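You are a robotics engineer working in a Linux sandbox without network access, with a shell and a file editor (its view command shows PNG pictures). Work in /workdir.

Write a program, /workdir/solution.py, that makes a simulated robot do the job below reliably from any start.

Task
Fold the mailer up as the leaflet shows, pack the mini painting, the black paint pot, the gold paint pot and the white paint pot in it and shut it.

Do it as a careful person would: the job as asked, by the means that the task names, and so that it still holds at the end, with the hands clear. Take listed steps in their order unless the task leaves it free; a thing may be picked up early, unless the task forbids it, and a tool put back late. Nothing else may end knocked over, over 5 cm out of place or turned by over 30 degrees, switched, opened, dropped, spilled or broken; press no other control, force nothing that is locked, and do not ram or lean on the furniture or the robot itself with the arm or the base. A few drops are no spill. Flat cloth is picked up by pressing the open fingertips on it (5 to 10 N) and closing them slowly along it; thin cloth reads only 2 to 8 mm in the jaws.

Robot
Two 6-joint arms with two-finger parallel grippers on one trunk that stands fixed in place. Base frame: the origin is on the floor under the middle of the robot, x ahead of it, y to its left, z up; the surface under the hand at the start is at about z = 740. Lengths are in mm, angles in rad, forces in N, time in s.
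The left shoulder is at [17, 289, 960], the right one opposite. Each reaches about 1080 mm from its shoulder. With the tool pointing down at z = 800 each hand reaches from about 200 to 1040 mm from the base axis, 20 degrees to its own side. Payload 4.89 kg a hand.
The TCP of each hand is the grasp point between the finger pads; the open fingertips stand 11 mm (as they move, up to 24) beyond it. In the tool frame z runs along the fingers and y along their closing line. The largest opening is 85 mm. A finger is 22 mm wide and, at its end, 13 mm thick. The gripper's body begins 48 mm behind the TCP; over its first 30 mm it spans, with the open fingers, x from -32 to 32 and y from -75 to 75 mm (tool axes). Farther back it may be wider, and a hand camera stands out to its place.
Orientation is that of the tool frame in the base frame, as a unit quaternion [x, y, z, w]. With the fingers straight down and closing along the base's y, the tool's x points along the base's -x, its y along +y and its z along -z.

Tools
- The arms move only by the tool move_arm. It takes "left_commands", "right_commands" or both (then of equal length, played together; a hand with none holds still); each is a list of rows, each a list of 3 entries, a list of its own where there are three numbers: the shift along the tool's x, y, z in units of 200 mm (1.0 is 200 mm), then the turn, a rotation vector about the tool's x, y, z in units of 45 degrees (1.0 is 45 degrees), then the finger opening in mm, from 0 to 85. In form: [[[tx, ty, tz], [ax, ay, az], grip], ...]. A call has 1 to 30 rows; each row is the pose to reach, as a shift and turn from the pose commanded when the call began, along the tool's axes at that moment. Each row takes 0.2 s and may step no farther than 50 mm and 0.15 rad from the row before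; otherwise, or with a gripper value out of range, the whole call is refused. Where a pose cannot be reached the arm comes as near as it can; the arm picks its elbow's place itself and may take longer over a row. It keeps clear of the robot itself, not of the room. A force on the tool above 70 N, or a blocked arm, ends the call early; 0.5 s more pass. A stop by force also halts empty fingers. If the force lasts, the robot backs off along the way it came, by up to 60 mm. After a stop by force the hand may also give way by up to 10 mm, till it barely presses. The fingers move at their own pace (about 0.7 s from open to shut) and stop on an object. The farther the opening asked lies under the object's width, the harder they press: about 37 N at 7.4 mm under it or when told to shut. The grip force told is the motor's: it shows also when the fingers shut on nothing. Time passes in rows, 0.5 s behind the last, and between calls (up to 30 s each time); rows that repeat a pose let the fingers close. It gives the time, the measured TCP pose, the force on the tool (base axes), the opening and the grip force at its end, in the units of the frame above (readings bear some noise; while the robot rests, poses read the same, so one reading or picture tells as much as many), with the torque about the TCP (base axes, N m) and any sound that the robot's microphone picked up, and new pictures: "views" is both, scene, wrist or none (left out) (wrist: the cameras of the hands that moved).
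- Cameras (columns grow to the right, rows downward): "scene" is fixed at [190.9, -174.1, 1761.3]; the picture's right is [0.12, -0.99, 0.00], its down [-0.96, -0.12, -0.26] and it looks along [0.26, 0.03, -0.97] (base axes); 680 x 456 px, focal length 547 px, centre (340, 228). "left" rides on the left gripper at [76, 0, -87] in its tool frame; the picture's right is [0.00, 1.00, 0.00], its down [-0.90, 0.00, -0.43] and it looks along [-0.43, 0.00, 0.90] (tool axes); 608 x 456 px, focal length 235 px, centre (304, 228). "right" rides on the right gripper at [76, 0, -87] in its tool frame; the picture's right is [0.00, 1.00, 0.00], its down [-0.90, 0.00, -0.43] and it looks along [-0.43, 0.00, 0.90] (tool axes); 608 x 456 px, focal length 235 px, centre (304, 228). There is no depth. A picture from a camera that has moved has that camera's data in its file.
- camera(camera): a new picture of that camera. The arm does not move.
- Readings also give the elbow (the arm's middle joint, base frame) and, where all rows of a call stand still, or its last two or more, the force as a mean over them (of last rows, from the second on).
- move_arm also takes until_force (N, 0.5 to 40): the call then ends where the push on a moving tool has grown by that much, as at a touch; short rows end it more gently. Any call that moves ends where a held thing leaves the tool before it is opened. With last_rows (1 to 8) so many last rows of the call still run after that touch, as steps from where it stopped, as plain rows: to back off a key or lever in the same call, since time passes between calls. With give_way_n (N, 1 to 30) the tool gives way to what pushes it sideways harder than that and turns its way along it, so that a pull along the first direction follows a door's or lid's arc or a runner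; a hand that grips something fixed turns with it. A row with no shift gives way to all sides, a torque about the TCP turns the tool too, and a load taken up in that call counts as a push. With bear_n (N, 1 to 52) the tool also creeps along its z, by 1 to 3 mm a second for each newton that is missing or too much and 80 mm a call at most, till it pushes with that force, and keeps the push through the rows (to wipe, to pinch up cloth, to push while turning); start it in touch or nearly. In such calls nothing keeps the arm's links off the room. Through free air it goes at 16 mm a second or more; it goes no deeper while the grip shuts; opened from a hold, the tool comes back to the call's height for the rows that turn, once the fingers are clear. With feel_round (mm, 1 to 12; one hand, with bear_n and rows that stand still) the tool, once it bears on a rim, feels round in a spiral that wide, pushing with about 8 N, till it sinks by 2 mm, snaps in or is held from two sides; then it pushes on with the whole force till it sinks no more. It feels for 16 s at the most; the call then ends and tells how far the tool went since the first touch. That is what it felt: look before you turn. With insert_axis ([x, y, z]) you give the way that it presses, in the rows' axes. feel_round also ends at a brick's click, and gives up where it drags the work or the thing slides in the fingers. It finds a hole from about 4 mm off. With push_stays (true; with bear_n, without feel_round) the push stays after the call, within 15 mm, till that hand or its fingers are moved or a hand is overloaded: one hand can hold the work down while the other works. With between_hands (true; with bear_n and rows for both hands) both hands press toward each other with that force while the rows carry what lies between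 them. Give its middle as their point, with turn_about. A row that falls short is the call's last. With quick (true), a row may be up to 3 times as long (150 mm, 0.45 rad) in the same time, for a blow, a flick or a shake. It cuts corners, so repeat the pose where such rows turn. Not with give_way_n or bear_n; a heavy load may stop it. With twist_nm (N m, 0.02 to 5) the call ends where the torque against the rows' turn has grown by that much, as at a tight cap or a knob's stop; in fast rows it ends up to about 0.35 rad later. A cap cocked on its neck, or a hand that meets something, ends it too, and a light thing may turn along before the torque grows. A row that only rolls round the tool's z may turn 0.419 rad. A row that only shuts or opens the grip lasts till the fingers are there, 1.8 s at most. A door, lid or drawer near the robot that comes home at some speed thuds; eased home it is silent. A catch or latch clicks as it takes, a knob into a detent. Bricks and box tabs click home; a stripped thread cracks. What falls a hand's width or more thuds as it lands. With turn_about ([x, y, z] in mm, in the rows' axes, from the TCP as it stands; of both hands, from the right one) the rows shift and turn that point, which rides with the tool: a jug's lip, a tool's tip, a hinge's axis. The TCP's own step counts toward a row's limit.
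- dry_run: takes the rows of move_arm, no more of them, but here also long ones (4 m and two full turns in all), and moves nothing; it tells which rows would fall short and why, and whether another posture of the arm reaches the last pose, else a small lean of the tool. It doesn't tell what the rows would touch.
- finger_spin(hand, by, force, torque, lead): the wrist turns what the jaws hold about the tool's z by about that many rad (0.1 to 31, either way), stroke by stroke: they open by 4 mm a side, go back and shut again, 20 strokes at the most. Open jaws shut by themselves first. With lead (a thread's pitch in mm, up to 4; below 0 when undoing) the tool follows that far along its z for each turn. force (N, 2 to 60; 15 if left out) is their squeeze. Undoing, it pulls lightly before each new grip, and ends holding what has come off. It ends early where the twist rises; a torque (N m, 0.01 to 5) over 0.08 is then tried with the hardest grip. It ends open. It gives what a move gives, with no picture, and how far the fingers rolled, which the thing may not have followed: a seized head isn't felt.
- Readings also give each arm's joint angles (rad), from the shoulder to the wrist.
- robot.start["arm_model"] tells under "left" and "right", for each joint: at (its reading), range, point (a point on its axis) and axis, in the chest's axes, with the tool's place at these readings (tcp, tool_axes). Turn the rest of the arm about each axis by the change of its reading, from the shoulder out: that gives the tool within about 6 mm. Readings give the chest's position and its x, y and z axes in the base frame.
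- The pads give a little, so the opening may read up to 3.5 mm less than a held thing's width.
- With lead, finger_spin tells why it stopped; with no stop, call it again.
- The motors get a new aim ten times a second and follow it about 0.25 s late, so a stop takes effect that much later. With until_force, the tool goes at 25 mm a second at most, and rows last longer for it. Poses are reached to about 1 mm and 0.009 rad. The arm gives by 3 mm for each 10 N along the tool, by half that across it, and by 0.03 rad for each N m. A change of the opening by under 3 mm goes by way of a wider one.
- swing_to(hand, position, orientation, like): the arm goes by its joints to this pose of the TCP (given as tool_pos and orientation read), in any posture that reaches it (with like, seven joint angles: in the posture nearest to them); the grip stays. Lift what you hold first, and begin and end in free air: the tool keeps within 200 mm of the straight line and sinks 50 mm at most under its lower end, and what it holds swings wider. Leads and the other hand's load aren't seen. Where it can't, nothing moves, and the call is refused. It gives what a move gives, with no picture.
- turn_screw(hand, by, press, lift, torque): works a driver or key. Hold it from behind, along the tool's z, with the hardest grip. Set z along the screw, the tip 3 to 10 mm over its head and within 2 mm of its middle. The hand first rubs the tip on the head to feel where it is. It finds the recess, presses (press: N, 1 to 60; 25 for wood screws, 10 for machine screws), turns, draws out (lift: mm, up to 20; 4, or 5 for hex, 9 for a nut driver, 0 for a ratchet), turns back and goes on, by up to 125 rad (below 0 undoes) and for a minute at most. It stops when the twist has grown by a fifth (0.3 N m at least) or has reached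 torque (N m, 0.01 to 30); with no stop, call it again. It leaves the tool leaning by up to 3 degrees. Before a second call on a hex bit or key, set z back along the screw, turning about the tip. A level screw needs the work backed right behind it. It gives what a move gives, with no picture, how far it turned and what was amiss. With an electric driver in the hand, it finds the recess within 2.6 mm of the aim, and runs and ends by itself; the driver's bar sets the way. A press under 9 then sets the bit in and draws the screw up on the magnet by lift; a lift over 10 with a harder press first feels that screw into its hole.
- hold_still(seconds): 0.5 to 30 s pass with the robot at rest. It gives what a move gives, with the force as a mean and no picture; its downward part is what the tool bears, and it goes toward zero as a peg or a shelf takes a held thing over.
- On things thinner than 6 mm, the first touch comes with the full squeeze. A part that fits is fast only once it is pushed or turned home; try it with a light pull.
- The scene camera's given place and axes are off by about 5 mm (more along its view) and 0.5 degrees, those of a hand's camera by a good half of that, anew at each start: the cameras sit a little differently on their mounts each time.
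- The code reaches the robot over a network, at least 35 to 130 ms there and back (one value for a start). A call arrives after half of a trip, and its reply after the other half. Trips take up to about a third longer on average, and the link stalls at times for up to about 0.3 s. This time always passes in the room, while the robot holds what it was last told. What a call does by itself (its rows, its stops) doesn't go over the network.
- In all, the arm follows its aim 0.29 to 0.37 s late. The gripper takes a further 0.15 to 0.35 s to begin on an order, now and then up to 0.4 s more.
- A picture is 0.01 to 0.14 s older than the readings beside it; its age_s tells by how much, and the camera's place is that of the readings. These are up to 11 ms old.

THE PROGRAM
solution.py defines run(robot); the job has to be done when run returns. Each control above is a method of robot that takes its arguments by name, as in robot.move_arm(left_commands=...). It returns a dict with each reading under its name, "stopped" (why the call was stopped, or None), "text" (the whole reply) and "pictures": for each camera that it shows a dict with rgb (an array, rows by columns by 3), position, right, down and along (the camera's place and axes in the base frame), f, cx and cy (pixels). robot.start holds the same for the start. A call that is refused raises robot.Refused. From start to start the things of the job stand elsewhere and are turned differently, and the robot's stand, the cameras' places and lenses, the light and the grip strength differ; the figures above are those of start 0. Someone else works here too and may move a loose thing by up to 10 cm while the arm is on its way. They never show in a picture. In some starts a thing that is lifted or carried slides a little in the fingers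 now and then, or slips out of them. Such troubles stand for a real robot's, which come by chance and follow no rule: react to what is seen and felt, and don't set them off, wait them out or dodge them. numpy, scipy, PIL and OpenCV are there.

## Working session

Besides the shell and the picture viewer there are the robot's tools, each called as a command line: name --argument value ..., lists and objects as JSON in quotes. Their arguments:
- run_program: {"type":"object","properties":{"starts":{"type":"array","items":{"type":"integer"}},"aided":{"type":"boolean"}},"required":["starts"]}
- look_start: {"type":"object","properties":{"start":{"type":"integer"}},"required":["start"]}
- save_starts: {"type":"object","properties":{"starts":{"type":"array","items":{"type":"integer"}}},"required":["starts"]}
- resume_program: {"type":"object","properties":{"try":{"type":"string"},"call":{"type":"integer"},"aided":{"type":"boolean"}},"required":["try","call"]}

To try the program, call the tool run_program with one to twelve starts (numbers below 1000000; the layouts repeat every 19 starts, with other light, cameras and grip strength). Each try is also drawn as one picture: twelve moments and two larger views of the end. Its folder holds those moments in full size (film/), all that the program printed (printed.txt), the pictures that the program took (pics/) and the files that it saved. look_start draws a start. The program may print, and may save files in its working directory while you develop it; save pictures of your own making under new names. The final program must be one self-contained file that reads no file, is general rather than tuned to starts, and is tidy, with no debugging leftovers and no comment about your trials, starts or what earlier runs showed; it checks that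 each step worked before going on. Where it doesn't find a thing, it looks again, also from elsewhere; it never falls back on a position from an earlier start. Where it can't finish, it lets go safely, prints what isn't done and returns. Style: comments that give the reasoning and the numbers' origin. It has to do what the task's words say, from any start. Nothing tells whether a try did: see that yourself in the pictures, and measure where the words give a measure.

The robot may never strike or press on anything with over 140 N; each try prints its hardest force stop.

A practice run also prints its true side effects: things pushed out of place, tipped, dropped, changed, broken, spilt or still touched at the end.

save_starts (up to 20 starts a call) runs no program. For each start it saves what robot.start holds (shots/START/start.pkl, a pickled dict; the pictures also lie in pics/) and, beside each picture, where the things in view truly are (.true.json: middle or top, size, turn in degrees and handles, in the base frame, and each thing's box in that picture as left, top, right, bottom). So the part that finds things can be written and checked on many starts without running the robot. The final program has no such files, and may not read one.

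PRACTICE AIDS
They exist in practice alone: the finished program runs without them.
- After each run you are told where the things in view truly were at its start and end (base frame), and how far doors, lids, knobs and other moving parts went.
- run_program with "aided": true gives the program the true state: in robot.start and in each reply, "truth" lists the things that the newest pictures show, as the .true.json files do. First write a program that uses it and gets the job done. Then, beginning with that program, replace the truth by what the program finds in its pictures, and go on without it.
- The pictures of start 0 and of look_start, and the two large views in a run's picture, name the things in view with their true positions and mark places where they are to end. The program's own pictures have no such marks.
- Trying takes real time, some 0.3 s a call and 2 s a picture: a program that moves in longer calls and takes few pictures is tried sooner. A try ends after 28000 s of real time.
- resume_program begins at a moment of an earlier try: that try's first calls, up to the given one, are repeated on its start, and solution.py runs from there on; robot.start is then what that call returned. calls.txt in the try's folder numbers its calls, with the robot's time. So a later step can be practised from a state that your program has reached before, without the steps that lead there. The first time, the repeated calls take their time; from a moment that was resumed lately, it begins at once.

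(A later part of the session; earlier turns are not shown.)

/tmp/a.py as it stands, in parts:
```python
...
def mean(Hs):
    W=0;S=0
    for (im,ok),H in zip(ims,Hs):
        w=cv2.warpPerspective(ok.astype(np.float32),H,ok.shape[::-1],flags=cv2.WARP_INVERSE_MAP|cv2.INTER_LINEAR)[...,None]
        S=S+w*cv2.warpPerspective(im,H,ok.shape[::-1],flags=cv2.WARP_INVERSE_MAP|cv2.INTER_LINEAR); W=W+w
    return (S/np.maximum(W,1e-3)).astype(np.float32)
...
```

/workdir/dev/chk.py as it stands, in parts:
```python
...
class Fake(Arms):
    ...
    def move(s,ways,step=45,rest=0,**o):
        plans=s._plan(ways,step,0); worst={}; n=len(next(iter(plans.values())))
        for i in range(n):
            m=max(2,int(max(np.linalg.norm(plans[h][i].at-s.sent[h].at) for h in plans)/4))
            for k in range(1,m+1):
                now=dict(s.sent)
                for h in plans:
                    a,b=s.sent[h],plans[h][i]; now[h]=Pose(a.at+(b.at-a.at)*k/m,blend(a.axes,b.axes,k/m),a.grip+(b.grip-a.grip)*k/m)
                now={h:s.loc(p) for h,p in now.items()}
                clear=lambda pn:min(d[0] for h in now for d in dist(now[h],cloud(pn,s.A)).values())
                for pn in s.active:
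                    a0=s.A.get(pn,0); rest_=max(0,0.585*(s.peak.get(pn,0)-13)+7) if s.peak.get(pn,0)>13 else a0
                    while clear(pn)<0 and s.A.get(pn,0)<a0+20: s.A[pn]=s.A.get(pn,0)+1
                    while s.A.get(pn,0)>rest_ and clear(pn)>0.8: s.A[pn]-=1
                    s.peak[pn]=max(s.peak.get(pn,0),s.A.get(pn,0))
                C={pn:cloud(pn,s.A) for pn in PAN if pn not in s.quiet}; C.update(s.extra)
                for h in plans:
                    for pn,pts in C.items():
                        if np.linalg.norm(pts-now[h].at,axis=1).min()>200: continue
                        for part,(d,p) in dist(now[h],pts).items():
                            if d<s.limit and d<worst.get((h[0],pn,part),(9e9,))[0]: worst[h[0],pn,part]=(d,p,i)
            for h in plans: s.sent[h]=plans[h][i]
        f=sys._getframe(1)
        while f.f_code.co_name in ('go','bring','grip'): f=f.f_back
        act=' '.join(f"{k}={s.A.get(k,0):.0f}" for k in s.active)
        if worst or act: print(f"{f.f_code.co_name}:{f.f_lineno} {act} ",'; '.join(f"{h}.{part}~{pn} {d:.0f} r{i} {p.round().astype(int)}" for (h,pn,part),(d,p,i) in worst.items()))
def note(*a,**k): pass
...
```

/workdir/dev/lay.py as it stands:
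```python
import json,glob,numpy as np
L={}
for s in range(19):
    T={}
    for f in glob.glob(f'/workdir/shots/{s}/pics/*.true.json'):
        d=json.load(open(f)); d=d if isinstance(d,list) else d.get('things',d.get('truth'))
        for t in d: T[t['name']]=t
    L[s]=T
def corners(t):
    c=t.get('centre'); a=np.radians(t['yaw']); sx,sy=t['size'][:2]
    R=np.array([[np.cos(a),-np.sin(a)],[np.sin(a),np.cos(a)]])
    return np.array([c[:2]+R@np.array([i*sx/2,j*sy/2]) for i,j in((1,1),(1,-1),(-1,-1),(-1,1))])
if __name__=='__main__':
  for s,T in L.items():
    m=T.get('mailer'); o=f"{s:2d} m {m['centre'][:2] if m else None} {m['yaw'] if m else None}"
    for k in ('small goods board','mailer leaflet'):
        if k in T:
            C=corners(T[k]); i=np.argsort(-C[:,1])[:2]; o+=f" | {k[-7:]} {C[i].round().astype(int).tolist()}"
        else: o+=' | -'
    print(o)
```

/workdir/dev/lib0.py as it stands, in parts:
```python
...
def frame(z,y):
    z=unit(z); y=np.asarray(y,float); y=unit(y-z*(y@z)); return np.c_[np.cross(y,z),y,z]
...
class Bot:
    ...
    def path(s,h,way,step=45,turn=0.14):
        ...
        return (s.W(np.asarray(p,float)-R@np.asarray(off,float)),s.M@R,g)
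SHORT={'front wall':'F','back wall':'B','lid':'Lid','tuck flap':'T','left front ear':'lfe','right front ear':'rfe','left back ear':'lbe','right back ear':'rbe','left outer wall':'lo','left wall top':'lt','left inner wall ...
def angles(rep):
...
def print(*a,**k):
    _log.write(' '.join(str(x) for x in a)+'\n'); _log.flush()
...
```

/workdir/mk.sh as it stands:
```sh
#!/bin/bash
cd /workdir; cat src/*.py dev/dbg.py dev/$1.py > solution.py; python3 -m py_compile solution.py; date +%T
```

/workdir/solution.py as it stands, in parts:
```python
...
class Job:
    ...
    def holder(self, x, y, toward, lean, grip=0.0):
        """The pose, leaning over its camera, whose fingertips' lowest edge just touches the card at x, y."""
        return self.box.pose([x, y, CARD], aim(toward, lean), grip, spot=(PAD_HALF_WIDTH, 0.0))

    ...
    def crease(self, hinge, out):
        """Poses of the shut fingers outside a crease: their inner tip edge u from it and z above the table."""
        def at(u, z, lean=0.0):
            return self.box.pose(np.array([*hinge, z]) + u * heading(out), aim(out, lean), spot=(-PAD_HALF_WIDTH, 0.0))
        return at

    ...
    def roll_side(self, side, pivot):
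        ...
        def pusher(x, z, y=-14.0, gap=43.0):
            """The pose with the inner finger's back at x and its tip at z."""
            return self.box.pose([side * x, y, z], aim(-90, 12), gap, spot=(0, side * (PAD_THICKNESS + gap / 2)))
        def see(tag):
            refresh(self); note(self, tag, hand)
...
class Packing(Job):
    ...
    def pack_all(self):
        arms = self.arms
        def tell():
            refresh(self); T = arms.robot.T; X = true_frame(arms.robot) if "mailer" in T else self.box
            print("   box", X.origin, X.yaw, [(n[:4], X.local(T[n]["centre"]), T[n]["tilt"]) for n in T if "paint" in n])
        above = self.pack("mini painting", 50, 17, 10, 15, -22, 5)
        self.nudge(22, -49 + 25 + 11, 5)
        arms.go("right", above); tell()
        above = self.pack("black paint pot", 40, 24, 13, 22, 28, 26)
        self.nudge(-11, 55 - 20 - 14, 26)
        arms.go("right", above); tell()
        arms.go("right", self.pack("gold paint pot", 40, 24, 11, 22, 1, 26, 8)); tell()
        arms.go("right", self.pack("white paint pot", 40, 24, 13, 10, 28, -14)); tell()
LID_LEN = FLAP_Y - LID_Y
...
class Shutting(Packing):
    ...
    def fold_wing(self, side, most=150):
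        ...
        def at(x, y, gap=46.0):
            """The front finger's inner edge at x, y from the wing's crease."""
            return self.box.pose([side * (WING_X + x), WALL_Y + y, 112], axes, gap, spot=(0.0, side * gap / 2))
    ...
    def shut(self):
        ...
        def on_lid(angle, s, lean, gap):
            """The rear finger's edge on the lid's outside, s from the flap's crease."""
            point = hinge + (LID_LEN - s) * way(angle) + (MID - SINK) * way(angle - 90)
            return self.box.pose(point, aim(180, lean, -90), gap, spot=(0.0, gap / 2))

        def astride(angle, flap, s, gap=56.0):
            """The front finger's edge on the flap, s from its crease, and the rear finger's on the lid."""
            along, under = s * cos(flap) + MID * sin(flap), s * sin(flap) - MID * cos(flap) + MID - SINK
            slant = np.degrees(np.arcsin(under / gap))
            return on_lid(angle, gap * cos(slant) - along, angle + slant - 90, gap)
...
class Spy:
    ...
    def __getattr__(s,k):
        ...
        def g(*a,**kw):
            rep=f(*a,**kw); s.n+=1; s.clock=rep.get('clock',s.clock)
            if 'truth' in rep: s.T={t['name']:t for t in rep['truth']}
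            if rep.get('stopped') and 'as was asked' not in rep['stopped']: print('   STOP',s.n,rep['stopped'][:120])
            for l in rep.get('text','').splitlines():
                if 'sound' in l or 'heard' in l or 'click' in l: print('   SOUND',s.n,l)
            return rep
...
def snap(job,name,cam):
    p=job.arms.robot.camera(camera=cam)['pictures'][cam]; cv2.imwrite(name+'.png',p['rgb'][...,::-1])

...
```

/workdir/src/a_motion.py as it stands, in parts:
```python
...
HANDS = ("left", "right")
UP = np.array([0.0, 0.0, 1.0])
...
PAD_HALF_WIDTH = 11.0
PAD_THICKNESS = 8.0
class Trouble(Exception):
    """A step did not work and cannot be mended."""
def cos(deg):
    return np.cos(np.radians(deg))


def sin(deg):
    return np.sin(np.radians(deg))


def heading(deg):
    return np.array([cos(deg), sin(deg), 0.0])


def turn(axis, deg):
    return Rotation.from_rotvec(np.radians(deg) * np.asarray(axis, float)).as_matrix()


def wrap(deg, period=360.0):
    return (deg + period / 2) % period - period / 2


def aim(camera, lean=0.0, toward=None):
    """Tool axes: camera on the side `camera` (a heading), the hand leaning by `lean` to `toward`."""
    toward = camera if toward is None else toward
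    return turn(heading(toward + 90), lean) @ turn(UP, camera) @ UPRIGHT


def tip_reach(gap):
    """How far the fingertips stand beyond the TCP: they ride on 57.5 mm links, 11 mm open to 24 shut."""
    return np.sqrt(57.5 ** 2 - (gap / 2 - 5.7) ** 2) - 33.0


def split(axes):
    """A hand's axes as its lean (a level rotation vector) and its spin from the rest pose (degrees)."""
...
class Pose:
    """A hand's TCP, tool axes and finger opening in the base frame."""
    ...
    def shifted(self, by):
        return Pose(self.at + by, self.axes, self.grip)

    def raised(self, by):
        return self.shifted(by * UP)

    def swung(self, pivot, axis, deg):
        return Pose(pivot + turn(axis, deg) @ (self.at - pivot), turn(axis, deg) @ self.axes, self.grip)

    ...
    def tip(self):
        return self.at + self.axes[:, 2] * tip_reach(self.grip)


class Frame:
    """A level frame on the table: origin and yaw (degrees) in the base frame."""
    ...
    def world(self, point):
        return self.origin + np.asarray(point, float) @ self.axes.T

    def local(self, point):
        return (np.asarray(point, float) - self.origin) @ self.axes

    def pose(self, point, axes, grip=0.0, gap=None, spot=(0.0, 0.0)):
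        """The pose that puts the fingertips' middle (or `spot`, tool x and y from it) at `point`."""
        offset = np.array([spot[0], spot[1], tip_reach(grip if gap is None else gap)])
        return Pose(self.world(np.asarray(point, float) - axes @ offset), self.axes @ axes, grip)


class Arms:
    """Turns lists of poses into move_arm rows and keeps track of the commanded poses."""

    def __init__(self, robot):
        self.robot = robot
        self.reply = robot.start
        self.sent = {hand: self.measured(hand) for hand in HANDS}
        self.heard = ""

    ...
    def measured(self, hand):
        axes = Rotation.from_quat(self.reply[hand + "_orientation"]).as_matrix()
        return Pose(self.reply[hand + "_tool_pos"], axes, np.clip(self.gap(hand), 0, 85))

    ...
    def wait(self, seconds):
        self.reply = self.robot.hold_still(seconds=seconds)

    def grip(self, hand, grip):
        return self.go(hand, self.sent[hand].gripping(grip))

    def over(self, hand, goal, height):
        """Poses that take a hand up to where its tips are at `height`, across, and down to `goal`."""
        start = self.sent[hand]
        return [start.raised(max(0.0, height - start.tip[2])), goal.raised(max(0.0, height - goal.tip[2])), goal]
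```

```bash
cd /workdir && python3 - <<'E'
s=open('src/a_motion.py').read()
old=s[s.index('    def pose(self, point, axes, grip=0.0'):s.index('class Arms:')]
new='''    def place(self, pose):
        return Pose(self.world(pose.at), self.axes @ pose.axes, pose.grip)

    def view(self, pose):
        return Pose(self.local(pose.at), self.axes.T @ pose.axes, pose.grip)

    def offset(self, other):
        """How far another frame is from this one: mm and degrees."""
        return np.linalg.norm((other.origin - self.origin)[:2]), abs(wrap(other.yaw - self.yaw))


def tips_at(point, axes, grip=0.0, gap=None, spot=(0.0, 0.0)):
    """The pose that puts the fingertips' middle (or `spot`, tool x and y from it) at `point`."""
    offset = np.array([spot[0], spot[1], tip_reach(grip if gap is None else gap)])
    return Pose(np.asarray(point, float) - axes @ offset, axes, grip)


'''
s=s.replace(old,new)
s=s.replace("        return self.shifted(by * UP)","        return self.shifted(by * UP)")
s=s.replace("return Pose(self.at + by, self.axes, self.grip)","return Pose(self.at + np.asarray(by, float), self.axes, self.grip)")
open('src/a_motion.py','w').write(s)
E
cat > src/c_handling.py <<'E'


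CARD = 2.8
MID = CARD / 2
WALL_Y, WALL_H = 51.4, 55.5
LID_Y, FLAP_Y, FLAP_LEN = 106.5, 206.0, 48.0
SIDE_X, EAR_X, WING_X = 90.6, 87.2, 79.5
SIDE_LEN = 114.6
HAND_OF = {1: "right", -1: "left"}
SIDE_OF = {"right": 1, "left": -1}
CLEAR = 221.0
TRIES = 3


def mirror(side, deg):
    """A heading meant for the mailer's right side (side 1), as it is on the given side."""
    return deg if side > 0 else 180 - deg


class Handling:
    def __init__(self, robot):
        self.arms = Arms(robot)
        self.table = 740.0
        self.box = None
        self.folds = {}

    def move(self, ways, **options):
        return self.arms.move({hand: [self.box.place(pose) for pose in poses] for hand, poses in ways.items()}, **options)

    def go(self, hand, *poses, **options):
        return self.move({hand: poses}, **options)

    def pose_of(self, hand):
        return self.box.view(self.arms.sent[hand])

    def force(self, hand):
        return self.arms.force(hand) @ self.box.axes

    def bring(self, height, **goals):
        """Takes hands to their goals: up to `height` (or as high as they are), across and down."""
        ways = {}
        for hand, goal in goals.items():
            level = max(height, min(CLEAR, self.pose_of(hand).tip[2]))
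            ways[hand] = self.arms.over(hand, self.box.place(goal), self.table + level)
        self.arms.move(ways, rest=1)

    def lookout(self, hand, aside=140.0):
        side = SIDE_OF[hand]
        return self.box.view(tips_at(self.box.origin + [-40, -side * aside, CLEAR], aim(180 + side * 50)))

    def look(self, *hands, unsure=()):
        self.bring(CLEAR, **{hand: self.lookout(hand) for hand in hands})
        if self.see(unsure) is None:
            raise Trouble("the mailer is lost")

    def arrive(self, height, **goals):
        for _ in range(TRIES + 1):
            self.bring(height, **{hand: goal.raised(max(0.0, height - goal.tip[2])) for hand, goal in goals.items()})
            moved = self.see()
            if moved is None:
                self.look(*goals)
            elif moved < 8:
                self.move({hand: [goal] for hand, goal in goals.items()}, rest=1)
                return
        raise Trouble("the mailer does not stay in its place")

    def press(self, hand, touch, newtons, brace=(0.0, 0.0)):
        """Presses on the card and leans `brace` (N, the mailer's axes) against the other hand's push to come."""
        arms, wanted = self.arms, newtons * UP - [*brace, 0.0]
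        self.go(hand, touch.raised(-newtons / 3.4), step=8, rest=2)
        for _ in range(4):
            force = self.force(hand)
            if np.abs(force - wanted).max() < 3.5:
                return
            sunk = max(1.0, arms.measured(hand).at[2] - arms.sent[hand].at[2])
            stiffness = np.array([3.0, 3.0, np.clip(force[2] / sunk, 2.0, 3.5)])
            self.go(hand, self.pose_of(hand).shifted(np.clip((force - wanted) / stiffness, -9, 9)), step=8, rest=2)
        if self.force(hand)[2] < 0.7 * newtons:
            raise Trouble("the mailer is not under the holding hand")

    def let_go(self, hand, grip=30):
        self.arms.grip(hand, grip)
        pose = self.pose_of(hand)
        self.go(hand, pose.shifted(-60 * pose.axes[:, 2]), step=25)

    def survey(self):
        arms = self.arms
        arms.move({"left": [Pose([520, 300, 1040], aim(110), 0)], "right": [Pose([520, -200, 1040], aim(250), 0)]}, rest=1)
        edge = self.first_sight()
        x = max(550.0, edge + 175)
        self.flat_place = Frame([x, min(280.0, np.sqrt(860 ** 2 - (x - 17) ** 2) - 267), self.table], 0)
        x = max(500.0, edge + 100)
        self.work_place = Frame([x, min(310.0, np.sqrt(885 ** 2 - (x - 17) ** 2) - 289), self.table], -90)

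    def route(self, goal):
        """The mailer's frames on its way to `goal`: away from the leaflet and the goods, round, and on."""
        start, spin = self.box, wrap(goal.yaw - self.box.yaw)
        if abs(spin) < 25:
            return [Frame(goal.origin, start.yaw + spin)]
        room = [min(start.origin[0], self.flat_place.origin[0] - 50), max(start.origin[1], 320.0), self.table]
        turns = np.linspace(0, spin, 2 + int(abs(spin) / 15))
        return [Frame(room, start.yaw + part) for part in turns] + [Frame(goal.origin, start.yaw + spin)]

    def drag(self, goal):
        side = 180 - wrap(goal.yaw - self.box.yaw) / 2 - self.box.yaw
        touch = tips_at([0, 0, CARD], aim(side), 85)
        self.arrive(130, left=touch.raised(15))
        if not self.go("left", touch.raised(-15), step=3, until_force=4):
            raise Trouble("the table is not where it was seen")
        touch = self.pose_of("left")
        self.press("left", touch.raised(1), 14)
        held, way = self.pose_of("left"), self.route(goal)
        self.arms.go("left", *[frame.place(held) for frame in way], step=25, rest=2)
        self.box = way[-1]
        self.go("left", touch.raised(20), step=12)

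    @staticmethod
    def on_front(side, angle, grip=0.0, lean=15.0):
        """The pose that grips the front wall toward one end, with the wall at `angle`."""
        axes = turn([1, 0, 0], 90 - angle) @ aim(mirror(side, 0), lean)
        return tips_at([side * 55, -WALL_Y - 22 * cos(angle), MID + 22 * sin(angle)], axes, grip, gap=CARD)

    def take_front(self, side):
        hand, grasp = HAND_OF[side], self.on_front(side, self.folds["front"], 36)
        above = grasp.shifted(-50 * grasp.axes[:, 2])
        self.arrive(100, **{hand: above.shifted([side * 55, -20, 28])})
        self.go(hand, above, rest=1)
        self.go(hand, grasp, step=20, rest=1)
        self.arms.grip(hand, 0)
        if not 1.2 < self.arms.gap(hand) < 5:
            raise Trouble("the front wall is not in the fingers")

    def carry(self, goal):
        """Slides the mailer by its front wall; the left hand keeps its hold."""
        self.bring(CLEAR, right=self.lookout("right", 330))
        self.take_front(-1)
        held, way = self.pose_of("left"), self.route(goal)
        self.arms.go("left", *[frame.place(held) for frame in way], step=30, rest=2, carrying=True)
        self.box = way[-1]
E
cat > src/d_fold.py <<'E'


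def holder(x, y, toward, lean, grip=0.0):
    """The pose, leaning over its camera, whose fingertips' lowest edge just touches the card at x, y."""
    return tips_at([x, y, CARD], aim(toward, lean), grip, spot=(PAD_HALF_WIDTH, 0.0))


class Crease:
    """Poses of the shut fingers outside a crease at `hinge`, whose panel points to the heading `out`."""

    def __init__(self, hinge, out):
        self.hinge, self.out = np.array([*hinge, 0.0]), out

    def __call__(self, u, z, lean=0.0):
        """Their inner tip edge is u from the crease and z above the table."""
        return tips_at(self.hinge + u * heading(self.out) + z * UP, aim(self.out, lean), spot=(-PAD_HALF_WIDTH, 0.0))

    def behind(self, angle, r, lean=0.0):
        return self(r * cos(angle) + MID * sin(angle), MID + r * sin(angle) - MID * cos(angle), lean)

    def rising(self, length):
        return [self((length - 4) * cos(a) + MID * sin(a), max(3.0, length * sin(a) - 11)) for a in range(14, 87, 6)]


class Folding(Handling):
    def lay_out(self):
        for _ in range(TRIES):
            self.drag(self.flat_place)
            self.look("left", "right")
            if np.all(np.less(self.box.offset(self.flat_place), (20, 6))):
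                return
            self.bring(CLEAR, right=self.lookout("right", 330))
        raise Trouble("the flat mailer does not slide to its place")

    def calibrate(self):
        for left, right in (((0, 150, 90), (0, -150, 120)), ((0, 150, 240), (0, -150, 270))):
            self.bring(CLEAR, **{hand: tips_at([x, y, CLEAR], aim(camera)) for hand, (x, y, camera) in zip(HANDS, (left, right))})
            self.see()

    def lift_edge(self, hand, at, length, push=17.0):
        r = u = length - push / 2.0
        self.go(hand, at(length + 8, -1.4), step=8, rest=1)
        for _ in range(4):
            self.go(hand, at(u, -1.4), step=5, rest=2)
            force = self.force(hand) @ heading(at.out)
            if abs(force - push) < push / 5:
                break
            u = np.clip(u - np.clip((push - force) / 2.2, -4, 4), r - 7, r + 7)
        shift = u - r
        self.go(hand, *[at(shift + r * cos(a), (r + 2) * sin(a)) for a in (3, 6, 10, 14, 19, 24, 30, 36, 43)], step=length / 7)
        self.go(hand, at(shift + length * 0.98, length * 0.35), at(shift + length + 3, max(3.0, length * 0.25 - 11)), step=15)

    def raise_front(self):
        touch, at = holder(30, 26, 90, 33), Crease((-28, -WALL_Y), -90)
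        self.arrive(100, left=touch.raised(15), right=at(WALL_H + 8, 15))
        self.press("left", touch, 40, (0, -7))
        if self.folds["front"] < 12:
            self.lift_edge("right", at, WALL_H)
        self.go("right", *at.rising(WALL_H), *[at.behind(a, 42) for a in np.linspace(90, 151, 8)], step=9, rest=3)
        self.arms.wait(8)
        self.go("right", *[at.behind(a, 42) for a in (135, 118, 100)], at(22, 45), at(25, 90), step=20)
        self.go("left", touch.raised(30))
        self.folds["front"] = 83
        self.look("left", "right", unsure=["front"])
        return self.folds["front"] > 72

    def raise_flap(self):
        touch, at = holder(0, 135, -90, 33, 85), Crease((0, FLAP_Y), 90)
        self.arrive(100, right=touch.raised(15), left=at(FLAP_LEN + 8, 15))
        self.press("right", touch, 38, (0, 7))
        if self.folds["flap"] < 12:
            self.lift_edge("left", at, FLAP_LEN)
        self.go("left", *at.rising(FLAP_LEN), at.behind(90, 35), at.behind(100, 35), step=9, rest=2)
        self.go("left", at(56, 35), step=25)
        self.go("right", touch.raised(30))
        self.folds["flap"] = 48
        self.look("left", "right", unsure=["flap"])
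        return self.folds["flap"] > 32

    def raise_back(self):
        touch, at, reach = holder(-143, -15, 180, 21), Crease((-55, WALL_Y), 90), FLAP_Y - WALL_Y
        self.arrive(100, right=touch.raised(15), left=at(reach + 50, 18, 15))
        self.press("right", touch, 30)
        if self.folds["back"] < 15:
            def on_flap(a):
                return at((reach + 2) * cos(a) - 17 * sin(a), MID + (reach + 2) * sin(a) + 17 * cos(a), 15)
            self.go("left", on_flap(0), step=10, rest=2)
            self.go("left", *[on_flap(a) for a in range(5, 61, 5)], step=15, rest=2)
            self.go("left", *[on_flap(a) for a in (50, 40, 30)], at(reach + 15, 85, 25), at(reach + 10, 25, 33), step=30)

        def behind(a):
            return at.behind(a, np.interp(a, [75, 115], [135, 44]), np.interp(a, [100, 140], [33, 10]))
        under = [at(reach * cos(a) - 10, MID + reach * sin(a) - 17, 33) for a in range(15, 61, 9)]
        self.go("left", *under, behind(67), behind(75), step=25, rest=2)
        self.go("left", *[behind(a) for a in np.linspace(81, 155, 11)], step=18, rest=3)
        self.arms.wait(8)
        self.go("left", *[at.behind(a, 44, lean) for a, lean in ((135, 15), (120, 22), (105, 28))],
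                at(25, 45, 33), at(100, 80, 20), step=25)
        self.go("right", touch.shifted([-10, 0, 30]), touch.shifted([-20, -100, 100]))
        self.folds.update({"back": 87, "lid": 3, ("back ear", 1): -8, ("back ear", -1): -8})
        self.look("left", "right", unsure=["back"])
        return self.folds["back"] > 80

    def tuck_ear(self, side, end):
        hand = HAND_OF[side]

        def at(angle, off=0.0):
            along, out = heading(mirror(side, -end * angle)), heading(mirror(side, end * (90 - angle)))
            if end > 0:
                axes = aim(mirror(side, -np.clip(angle, 0, 90)), np.interp(angle, [40, 120], [35, 22]))
            else:
                axes = turn([0, side, 0], np.interp(angle, [95, 155], [29, 5])) @ aim(-90, np.interp(angle, [95, 155], [3, 9]))
            half = PAD_HALF_WIDTH * abs(axes[:, 0] @ out) + PAD_THICKNESS * abs(axes[:, 1] @ out)
            radius = np.interp(angle, [40, 80], [41, 35]) if end > 0 else 35
            return tips_at([side * EAR_X, end * WALL_Y, 13 if end > 0 else 25] + radius * along + (MID + half + off) * out, axes)
        self.bring(90, **{hand: at(-25, 8).shifted([side * 40, 0, 0])})
        self.go(hand, at(-25, 8), *[at(a) for a in range(-20, 171, 10)], step=15, rest=3)
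        self.arms.wait(5)
        self.go(hand, *[at(a) for a in (150, 135, 120, 105, 90)], at(85, 12), step=20)

    def tuck_ears(self, side):
        ears = {1: ("back ear", side), -1: ("front ear", side)}
        for end, ear in ears.items():
            if self.folds[ear] < 80:
                self.tuck_ear(side, end)
                self.folds[ear] = 98
        self.look(HAND_OF[side], unsure=ears.values())
        return all(self.folds[ear] >= 80 for ear in ears.values())

    def square_back(self, side):
        hand = HAND_OF[side]

        def at(x, y):
            return tips_at([side * x, y, 110], aim(mirror(side, 0), 8))
        self.bring(110, **{hand: at(190, 110)})
        self.go(hand, at(108, 110))
        self.go(hand, at(108, WALL_Y + PAD_THICKNESS - 2), step=12, rest=2)
        self.go(hand, at(108, 85), at(190, 85))
        self.folds["back"] = 88

    def lift_side(self, side, pivot):
        hand, other = HAND_OF[side], HAND_OF[-side]
        at, held = Crease((side * SIDE_X, -20), mirror(side, 0)), self.pose_of(other)
        tilt = np.degrees(np.arcsin(38 / (pivot + SIDE_X + SIDE_LEN)))
        self.bring(90, **{hand: at(SIDE_LEN + 15, 15, 33)})
        self.go(other, held.swung(np.array([-side * pivot, 0, 0]), [0, -side, 0], tilt), step=8, rest=1)
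        self.go(hand, at(SIDE_LEN - 14, 15, 33), step=15, rest=1)
        under = [at(SIDE_LEN * cos(a) - 10, MID + SIDE_LEN * sin(a) - 17, 33) for a in range(19, 61, 7)]
        self.move({other: [held], hand: under[:1]}, step=6)
        self.go(hand, *under[1:], at.behind(66, 100, 33), at.behind(78, 100, 22), at.behind(90, 100, 10), step=15, rest=3)
        self.go(hand, at.behind(70, 100, 20), at(SIDE_LEN, 85, 20))
        self.folds.update({("outer", side): 42, ("top", side): 1, ("inner", side): 1})
        self.look(hand, unsure=[("outer", side)])
        return self.folds["outer", side] > 28

    def roll_in(self, side):
        hand = HAND_OF[side]

        def pusher(x, z, y=-14.0, gap=43.0):
            """The pose with the inner finger's back at x and its tip at z."""
            return tips_at([side * x, y, z], aim(-90, 12), gap, spot=(0, side * (PAD_THICKNESS + gap / 2)))
        self.bring(140, **{hand: pusher(SIDE_X + SIDE_LEN + 5, 50)})
        self.go(hand, *[pusher(SIDE_X + SIDE_LEN * cos(a) + MID, SIDE_LEN * sin(a) - 14) for a in range(34, 91, 8)], step=18)
        self.go(hand, *[pusher(EAR_X + 44 * cos(a) + 3 * sin(a), 57 + 44 * sin(a) - 2 * cos(a)) for a in range(100, 181, 10)], step=12)
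        self.go(hand, pusher(43, 38, -8), pusher(43, 19, -3), step=8, rest=1)
        for gap, z in ((32, 16), (21, 16), (14, 14), (9, 12)):
            self.go(hand, pusher(SIDE_X + MID + 1 - gap - PAD_THICKNESS, z, -3, gap), rest=1)
        self.go(hand, tips_at([side * EAR_X, -3, 12], aim(-90, 12), 0, gap=9), rest=2)
        self.folds.update({"front": 89, "back": 87})
        self.folds.update({(name, side): 90 for name in ("front ear", "back ear", "outer", "top", "inner")})
        return 7 < self.arms.gap(hand) < 12

    def seat_tabs(self):
        on = {HAND_OF[side]: tips_at([side * 86, -5, TOP], aim(-90, 8), spot=(PAD_HALF_WIDTH, 0.0)) for side in (1, -1)}
        self.arrive(100, **{hand: pose.raised(12) for hand, pose in on.items()})
        self.move({hand: [pose.raised(-8)] for hand, pose in on.items()}, step=6, rest=5)
        self.move({hand: [pose.raised(30)] for hand, pose in on.items()})
        self.look("left", "right")
        return True

    def fold_tray(self):
        self.survey()
        self.lay_out()
        self.calibrate()
        repeat("the front wall does not stand", self.raise_front)
        repeat("the tuck flap does not bend", self.raise_flap)
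        repeat("the back wall does not stand", self.raise_back)
        self.carry(self.work_place)
        self.look("right")
        repeat("the right ears do not stay in", self.tuck_ears, 1)
        self.take_front(1)
        self.let_go("left")
        self.look("left")
        repeat("the left ears do not stay in", self.tuck_ears, -1)
        self.square_back(-1)
        repeat("the left side does not rise", self.lift_side, -1, SIDE_X + SIDE_LEN)
        self.go("right", self.on_front(1, 89))
        repeat("the left inner wall does not go down", self.roll_in, -1)
        self.let_go("right")
        self.look("right")
        repeat("the right side does not rise", self.lift_side, 1, SIDE_X + MID)
        repeat("the right inner wall does not go down", self.roll_in, 1)
        self.let_go("right")
        self.let_go("left")
        repeat("the tabs do not lock", self.seat_tabs)


def repeat(failure, step, *arguments):
    if not any(step(*arguments) for _ in range(TRIES)):
        raise Trouble(failure)
E
cat > src/e_pack.py <<'E'


TOP = 58.0
BOARD = 6.0


class Good:
    def __init__(self, name, width, height, depth, lean, down, end):
        self.name, self.width, self.height, self.depth, self.lean = name, width, height, depth, lean
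        self.down, self.end = down, end
        self.frame = None

    def held(self, x, y, z, camera=-90.0, grip=0.0):
        """The hand's pose with the middle of the thing's foot at x, y, z."""
        return tips_at([x, y, z + self.height - self.depth], aim(camera, self.lean), grip, gap=self.width)


class Packing(Folding):
    def __init__(self, robot):
        super().__init__(robot)
        self.goods = [Good("mini painting", 70, 17, 10, 22, (-8, 14), (-8, 22)),
                      Good("black paint pot", 40, 23, 12, 22, (29, 19), (30, 26)),
                      Good("gold paint pot", 40, 23, 12, 3, (-28, -26), (-29, -21)),
                      Good("white paint pot", 40, 23, 12, 3, (29, -24), (29, -19))]

    def grasp_heading(self, good):
        if good.width > 45:
            return 180 + wrap(good.frame.yaw - 180, 180)
        others = np.array([other.frame.origin for other in self.goods if other is not good])

        def room(camera):
            fingers = good.frame.origin + np.outer([40, -40], heading(camera + 90))
            return min(60.0, np.linalg.norm(others[:, None] - fingers, axis=2).min()) - abs(camera - 180) / 20
        return max(range(120, 241, 15), key=room)

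    def pick(self, good):
        arms = self.arms
        arms.go("right", *arms.over("right", tips_at(good.frame.origin + [-20, 0, 170], aim(180), 85), self.table + 110), rest=1)
        self.sight(good)
        for _ in range(2):
            grasp = Frame(good.frame.origin, 0).place(good.held(0, 0, 0, self.grasp_heading(good), min(85, good.width + 18)))
            arms.go("right", grasp.raised(55), rest=1)
            if self.sight(good) < 8:
                break
        grasp = Frame(good.frame.origin, 0).place(good.held(0, 0, 0, self.grasp_heading(good), min(85, good.width + 18)))
        arms.go("right", grasp.raised(22), rest=1)
        if arms.go("right", grasp, step=5, until_force=8, rest=1):
            return False
        arms.grip("right", 0)
        return abs(arms.gap("right") - good.width) < 4

    def holds(self, good):
        return abs(self.arms.gap("right") - good.width) < 4

    def put_in(self, good):
        arms, (x, y) = self.arms, good.down
        way = [self.pose_of("right").raised(32), good.held(190, -10, 40), good.held(170, -10, 72), good.held(x, min(y, 0), 72)]
        if self.go("right", *way, step=25, rest=1, carrying=True) or not self.holds(good):
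            return False
        self.sight(good)
        if self.go("right", good.held(x, y, 35), step=12, carrying=True):
            return False
        self.go("right", good.held(x, y, CARD + 1), step=5, until_force=8, rest=1, carrying=True)
        self.go("right", good.held(*good.end, CARD + 0.5), step=5, rest=1, carrying=True)
        arms.grip("right", good.width + 4)
        self.go("right", self.pose_of("right").raised(28), step=12)
        return True

    def nudge(self, start, end, y):
        def at(x, z):
            return tips_at([x, y, z], aim(-90, 22))
        self.go("right", at(start, 42), rest=2)
        self.go("right", at(start, 12), at(end, 12), step=10, rest=1)
        self.go("right", at(end + 6, 14), at(end + 6, 45))

    def pack(self, good):
        if not (self.pick(good) and self.put_in(good)):
            self.arms.grip("right", good.width + 10)
            self.go("right", self.pose_of("right").raised(40), step=20)
            return False
        if good.width > 45:
            self.nudge(42, 9, 22)
        self.go("right", tips_at([10, -25, 85], aim(-90, 10), 85), tips_at([10, -45, 130], aim(-90, 0), 85), rest=1)
        self.sight(good)
        self.go("right", tips_at([200, -45, 130], aim(-90, 0), 85))
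        return np.all(np.abs(self.box.local(good.frame.origin)[:2]) < (70, 45))

    def pack_all(self):
        touch = tips_at([-SIDE_X - MID, -20, TOP + MID], aim(180, 38), 50, spot=(-3.0, 0.0))
        self.arrive(110, left=touch.shifted([-15, 0, 15]))
        self.go("left", touch.raised(8))
        self.press("left", touch, 18, (3, 0))
        self.see()
        for good in self.goods:
            repeat(f"the {good.name} is not in the mailer", self.pack, good)
        self.go("left", touch.shifted([-10, 0, 20]))
        self.look("left", "right")
E
cat > src/f_shut.py <<'E'


LID_LEN = FLAP_Y - LID_Y
SINK = 3.5
HINGE_Z = MID + LID_Y - WALL_Y


def on_lid(angle, s, lean, gap):
    """The rear finger's edge on the lid's outside, s from the flap's crease."""
    def way(deg):
        return np.array([0.0, -sin(deg), cos(deg)])
    point = [-10.0, WALL_Y, HINGE_Z] + (LID_LEN - s) * way(angle) + (MID - SINK) * way(angle - 90)
    return tips_at(point, aim(180, lean, -90), gap, spot=(0.0, gap / 2))


def astride(angle, flap, s, gap=56.0):
    """The front finger's edge on the flap, s from its crease, and the rear finger's on the lid."""
    along, under = s * cos(flap) + MID * sin(flap), s * sin(flap) - MID * cos(flap) + MID - SINK
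    slant = np.degrees(np.arcsin(under / gap))
    return on_lid(angle, gap * cos(slant) - along, angle + slant - 90, gap)


class Shutting(Packing):
    def fold_wing(self, side):
        hand, other = HAND_OF[side], HAND_OF[-side]

        def at(x, y, gap=46.0):
            """The front finger's inner edge at x, y from the wing's crease."""
            return tips_at([side * (WING_X + x), WALL_Y + y, 112], aim(mirror(side, 0), 50), gap, spot=(0.0, side * gap / 2))
        grasp = tips_at([side * 10, -WALL_Y, 34], aim(mirror(-side, 0), 15), 26, gap=CARD)
        above = grasp.shifted(-40 * grasp.axes[:, 2])
        way_in = [above.shifted([-side * 190, -45, 20]), above.shifted([0, -25, 5]), above]
        self.arrive(110, **{other: way_in[0], hand: at(110, -40)})
        self.go(other, *way_in[1:], rest=1)
        self.go(other, grasp, step=20, rest=1)
        self.arms.grip(other, 0)
        self.go(hand, at(110, 40), at(36, 40), rest=1)
        self.go(hand, at(36, 18), at(38, 5), at(38, -8), at(34, -20), at(22, -27), at(10, -29), step=10)
        self.go(hand, at(-3, -33), at(-13, -31), step=8, rest=1)
        self.go(hand, at(-22, -24, 34), at(-28, -17, 22), step=6, rest=3)
        self.arms.wait(5)
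        self.go(hand, at(-15, -31), at(0, -36), at(110, -40), step=25)
        self.arms.grip(other, 24)
        self.go(other, *way_in[::-1], step=30)
        self.folds.update({("wing", side): 89, "flap": 42})
        self.look("left", "right", unsure=[("wing", side)])
        return self.folds["wing", side] > 80

    def shut(self):
        touch = tips_at([SIDE_X + MID, -12, TOP + MID], aim(0, 25), 50, spot=(-3.0, 0.0))
        self.arrive(130, right=touch.shifted([60, 0, 20]))
        self.go("right", touch.raised(15), rest=1)
        self.press("right", touch, 25, (-4, 0))
        self.bring(205, left=on_lid(-8, 17, -20, 85).shifted([0, 6, 0]))
        self.go("left", *[on_lid(a, 17, -20 - a / 10, 85) for a in range(-4, 53, 7)], step=12, rest=1)
        self.go("left", on_lid(52, 18, -24, 56), step=6, rest=2)
        for flap in (40, 55, 70, 85, 100, 110, 118):
            self.go("left", astride(52, flap, 38), step=6, rest=1)
        for angle, flap, s in ((58, 116, 36), (64, 113, 32), (70, 109, 26)):
            self.go("left", astride(angle, flap, s), step=5, rest=1)
        self.go("left", on_lid(72, 57, 3, 66), on_lid(74, 57, -5, 85), step=6, rest=2)
        self.go("left", on_lid(82, 57, -8, 85), on_lid(90, 57, -10, 85), step=4, rest=2)
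        self.go("left", on_lid(70, 57, -10, 85).raised(10), on_lid(70, 40, 0, 0).raised(10), rest=2)
        self.go("left", on_lid(80, 25, 0, 0))
        self.go("left", self.pose_of("left").raised(-25), step=3, until_force=12)
        self.arms.wait(5)
        self.go("left", self.pose_of("left").raised(15), step=3)
        self.go("right", touch.raised(40))
        self.folds.update({"lid": 91, "back": 90, "flap": 89})
        self.look("left", "right", unsure=["lid"])
        return self.folds["lid"] > 85

    def close(self):
        repeat("the right wing does not stay in", self.fold_wing, 1)
        repeat("the left wing does not stay in", self.fold_wing, -1)
        repeat("the lid does not stay shut", self.shut)
E
cat > dev/dbg.py <<'E'


# ---- development helpers
import os, json, time, sys, pickle
np.set_printoptions(precision=1, suppress=True, linewidth=200)
_log=open('log.txt','w')
def log(*a,**k):
    _log.write(' '.join(str(x) for x in a)+'\n'); _log.flush()
SHORT={'front wall':'F','back wall':'B','lid':'Lid','tuck flap':'T','left front ear':'lfe','right front ear':'rfe','left back ear':'lbe','right back ear':'rbe','left outer wall':'lo','left wall top':'lt','left inner wall':'li','right outer wall':'ro','right wall top':'rt','right inner wall':'ri','left lid wing':'lw','right lid wing':'rw'}
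KEY={'front wall':'front','back wall':'back','lid':'lid','tuck flap':'flap'}
for _s,_n in ((1,'right'),(-1,'left')):
    for _a,_b in (('front ear','front ear'),('back ear','back ear'),('outer wall','outer'),('wall top','top'),('inner wall','inner'),('lid wing','wing')): KEY[_n+' '+_a]=(_b,_s)
START=int(os.getcwd().split('start')[-1]) if 'start' in os.getcwd() else -1
class Spy:
    def __init__(s,r):
        s.r=r; s.start=r.start; s.Refused=r.Refused; s.n=0; s.T={t['name']:t for t in r.start.get('truth',[])}; s.clock=r.start['clock']; s.job=None; s.last={}; s.shots=0
    def __getattr__(s,k):
        f=getattr(s.r,k)
        def g(*a,**kw):
            rep=f(*a,**kw); s.n+=1; s.clock=rep.get('clock',s.clock)
            if 'truth' in rep: s.T={t['name']:t for t in rep['truth']}
            if rep.get('stopped') and 'as was asked' not in rep['stopped']: log('   STOP',s.n,rep['stopped'][:120])
            for l in rep.get('text','').splitlines():
                if 'sound' in l or 'heard' in l or 'click' in l: log('   SOUND',s.n,l)
            return rep
        return g
def true_frame(T):
    m=T['mailer']; yaws=[m['yaw']]
    for k,d in (('front wall',180),('back wall',0),('left outer wall',90),('right outer wall',-90),('lid',0),('tuck flap',0)):
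        if 'mailer '+k in T:
            a=T['mailer '+k]['axis']; yaws.append(m['yaw']+wrap(np.degrees(np.arctan2(a[1],a[0]))-d-m['yaw'])); break
    return Frame([m['centre'][0],m['centre'][1],740.],np.mean(yaws))
def changed(spy):
    """true angles and place that changed since they were last logged"""
    T=spy.T; now={v:T['mailer '+k]['now'] for k,v in SHORT.items() if 'mailer '+k in T}; out=[]
    for k,v in now.items():
        if abs(v-spy.last.get(k,0))>1.6: out.append(f"{k}={v:.0f}"); spy.last[k]=v
    for n,t in T.items():
        if n=='mailer' or 'paint' in n:
            p=np.array([*t['centre'],t['yaw'],t['tilt']])
            if np.abs(p-spy.last.get(n,1e3)).max()>1.1:
                spy.last[n]=p; q=p[:3] if n=='mailer' or spy.job.box is None else spy.job.box.local(p[:3])
                out.append(f"{n[:4]}@{q.round().astype(int)}{t['yaw']:.0f}t{t['tilt']}")
    return ' '.join(out)
def caller():
    f=sys._getframe(2)
    while f.f_code.co_name in ('go','move','bring','grip','_move','<dictcomp>','<genexpr>','<listcomp>','see','_see'): f=f.f_back
    return f"{f.f_code.co_name}:{f.f_lineno}"
_arms_move=Arms.move
def _move(self,ways,*a,**k):
    try: return _arms_move(self,ways,*a,**k)
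    finally:
        spy=self.robot; X=spy.job.box or Frame([0,0,740],0); s=f"{spy.clock:.0f}s #{spy.n} {caller()} {changed(spy)}"
        for h in HANDS:
            F=X.axes.T@self.force(h); p=self.measured(h)
            if h in ways: s+=f" | {h[0]}{X.local(p.tip).round().astype(int)} g{self.gap(h):.1f}"+(f" F{F.round().astype(int)}" if np.abs(F).max()>1.6 else '')
        log(s)
Arms.move=_move
def record(job,tag,cams=('left','right','scene'),**more):
    spy=job.arms.robot; T={}; pics={}
    for c in cams:
        p=dict(spy.camera(camera=c)['pictures'][c]); T.update(spy.T); p['png']=cv2.imencode('.png',p.pop('rgb')[...,::-1])[1]; pics[c]=p
    spy.T=T; spy.shots+=1
    pickle.dump(dict(tag=tag,pics=pics,truth=T,folds=dict(job.folds),box=job.box and (job.box.origin,job.box.yaw),
                     hands={h:(job.arms.measured(h).at,job.arms.measured(h).axes,job.arms.gap(h)) for h in HANDS},**more),open(f'shot{spy.shots:03d}.pkl','wb'))
    return T
E
cat > dev/s1.py <<'E'
def _see(self,unsure=()):
    tag=caller()+'<'+sys._getframe(2).f_code.co_name
    T=record(self,tag,unsure=list(unsure))
    moved=0
    if 'mailer' in T:
        X=true_frame(T); moved=self.box.offset(X)[0]; self.box=X
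    for k,v in KEY.items():
        if 'mailer '+k in T: self.folds[v]=T['mailer '+k]['now']
    log(f"  SEE {self.arms.robot.shots} {tag} moved {moved:.0f} {changed(self.arms.robot)}")
    return moved
def _first(self):
    self.folds=dict.fromkeys(KEY.values(),0.0)
    T=record(self,'survey'); self.box=true_frame(T)
    for g in self.goods: g.frame=Frame([*T[g.name]['centre'][:2],746],T[g.name]['yaw'])
    return {5:460,11:595}.get(START%19,330)
def _sight(self,good):
    T=record(self,'sight '+good.name+' '+caller(),cams=('right',)); moved=0
    if good.name in T:
        t=T[good.name]; X=Frame([*t['centre'][:2],t['foot_top_z'][0]],t['yaw']); moved=good.frame.offset(X)[0]; good.frame=X
    log(f"  SIGHT {self.arms.robot.shots} {good.name} {good.name in T} moved {moved:.0f} {changed(self.arms.robot)}")
    return moved
Handling.see=_see; Handling.first_sight=_first; Handling.sight=_sight
def run(robot):
    spy=Spy(robot); job=spy.job=Shutting(spy)
    try:
        job.fold_tray(); job.pack_all(); job.close(); log('DONE')
    except Trouble as e: log('TROUBLE',e)
    except robot.Refused as e: log('REFUSED',e)
E
./mk.sh s1; python3 -c "
import sys; sys.path.insert(0,'dev')
from lay import *
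print(L[0]['mini painting'], L[0]['gold paint pot'],L[4]['mailer leaflet'])"
```

```text
13:07:01
{'name': 'mini painting', 'centre': [540.0, -307.0, 754.0], 'size': [50.0, 70.0, 17.0], 'yaw': -49.0, 'tilt': 0, 'foot_top_z': [746.0, 763.0], 'box': [0, 141, 44, 197]} {'name': 'gold paint pot', 'centre': [496.0, -221.0, 758.0], 'size': [40.0, 40.0, 24.0], 'yaw': -52.0, 'tilt': 0, 'foot_top_z': [746.0, 769.0], 'box': [26, 120, 73, 152]} {'name': 'mailer leaflet', 'centre': [788.0, -50.0, 873.0], 'size': [420.0, 193.0, 265.0], 'yaw': -92.0, 'tilt': 0, 'foot_top_z': [740.0, 1005.0], 'box': [0, 165, 253, 424]}
```

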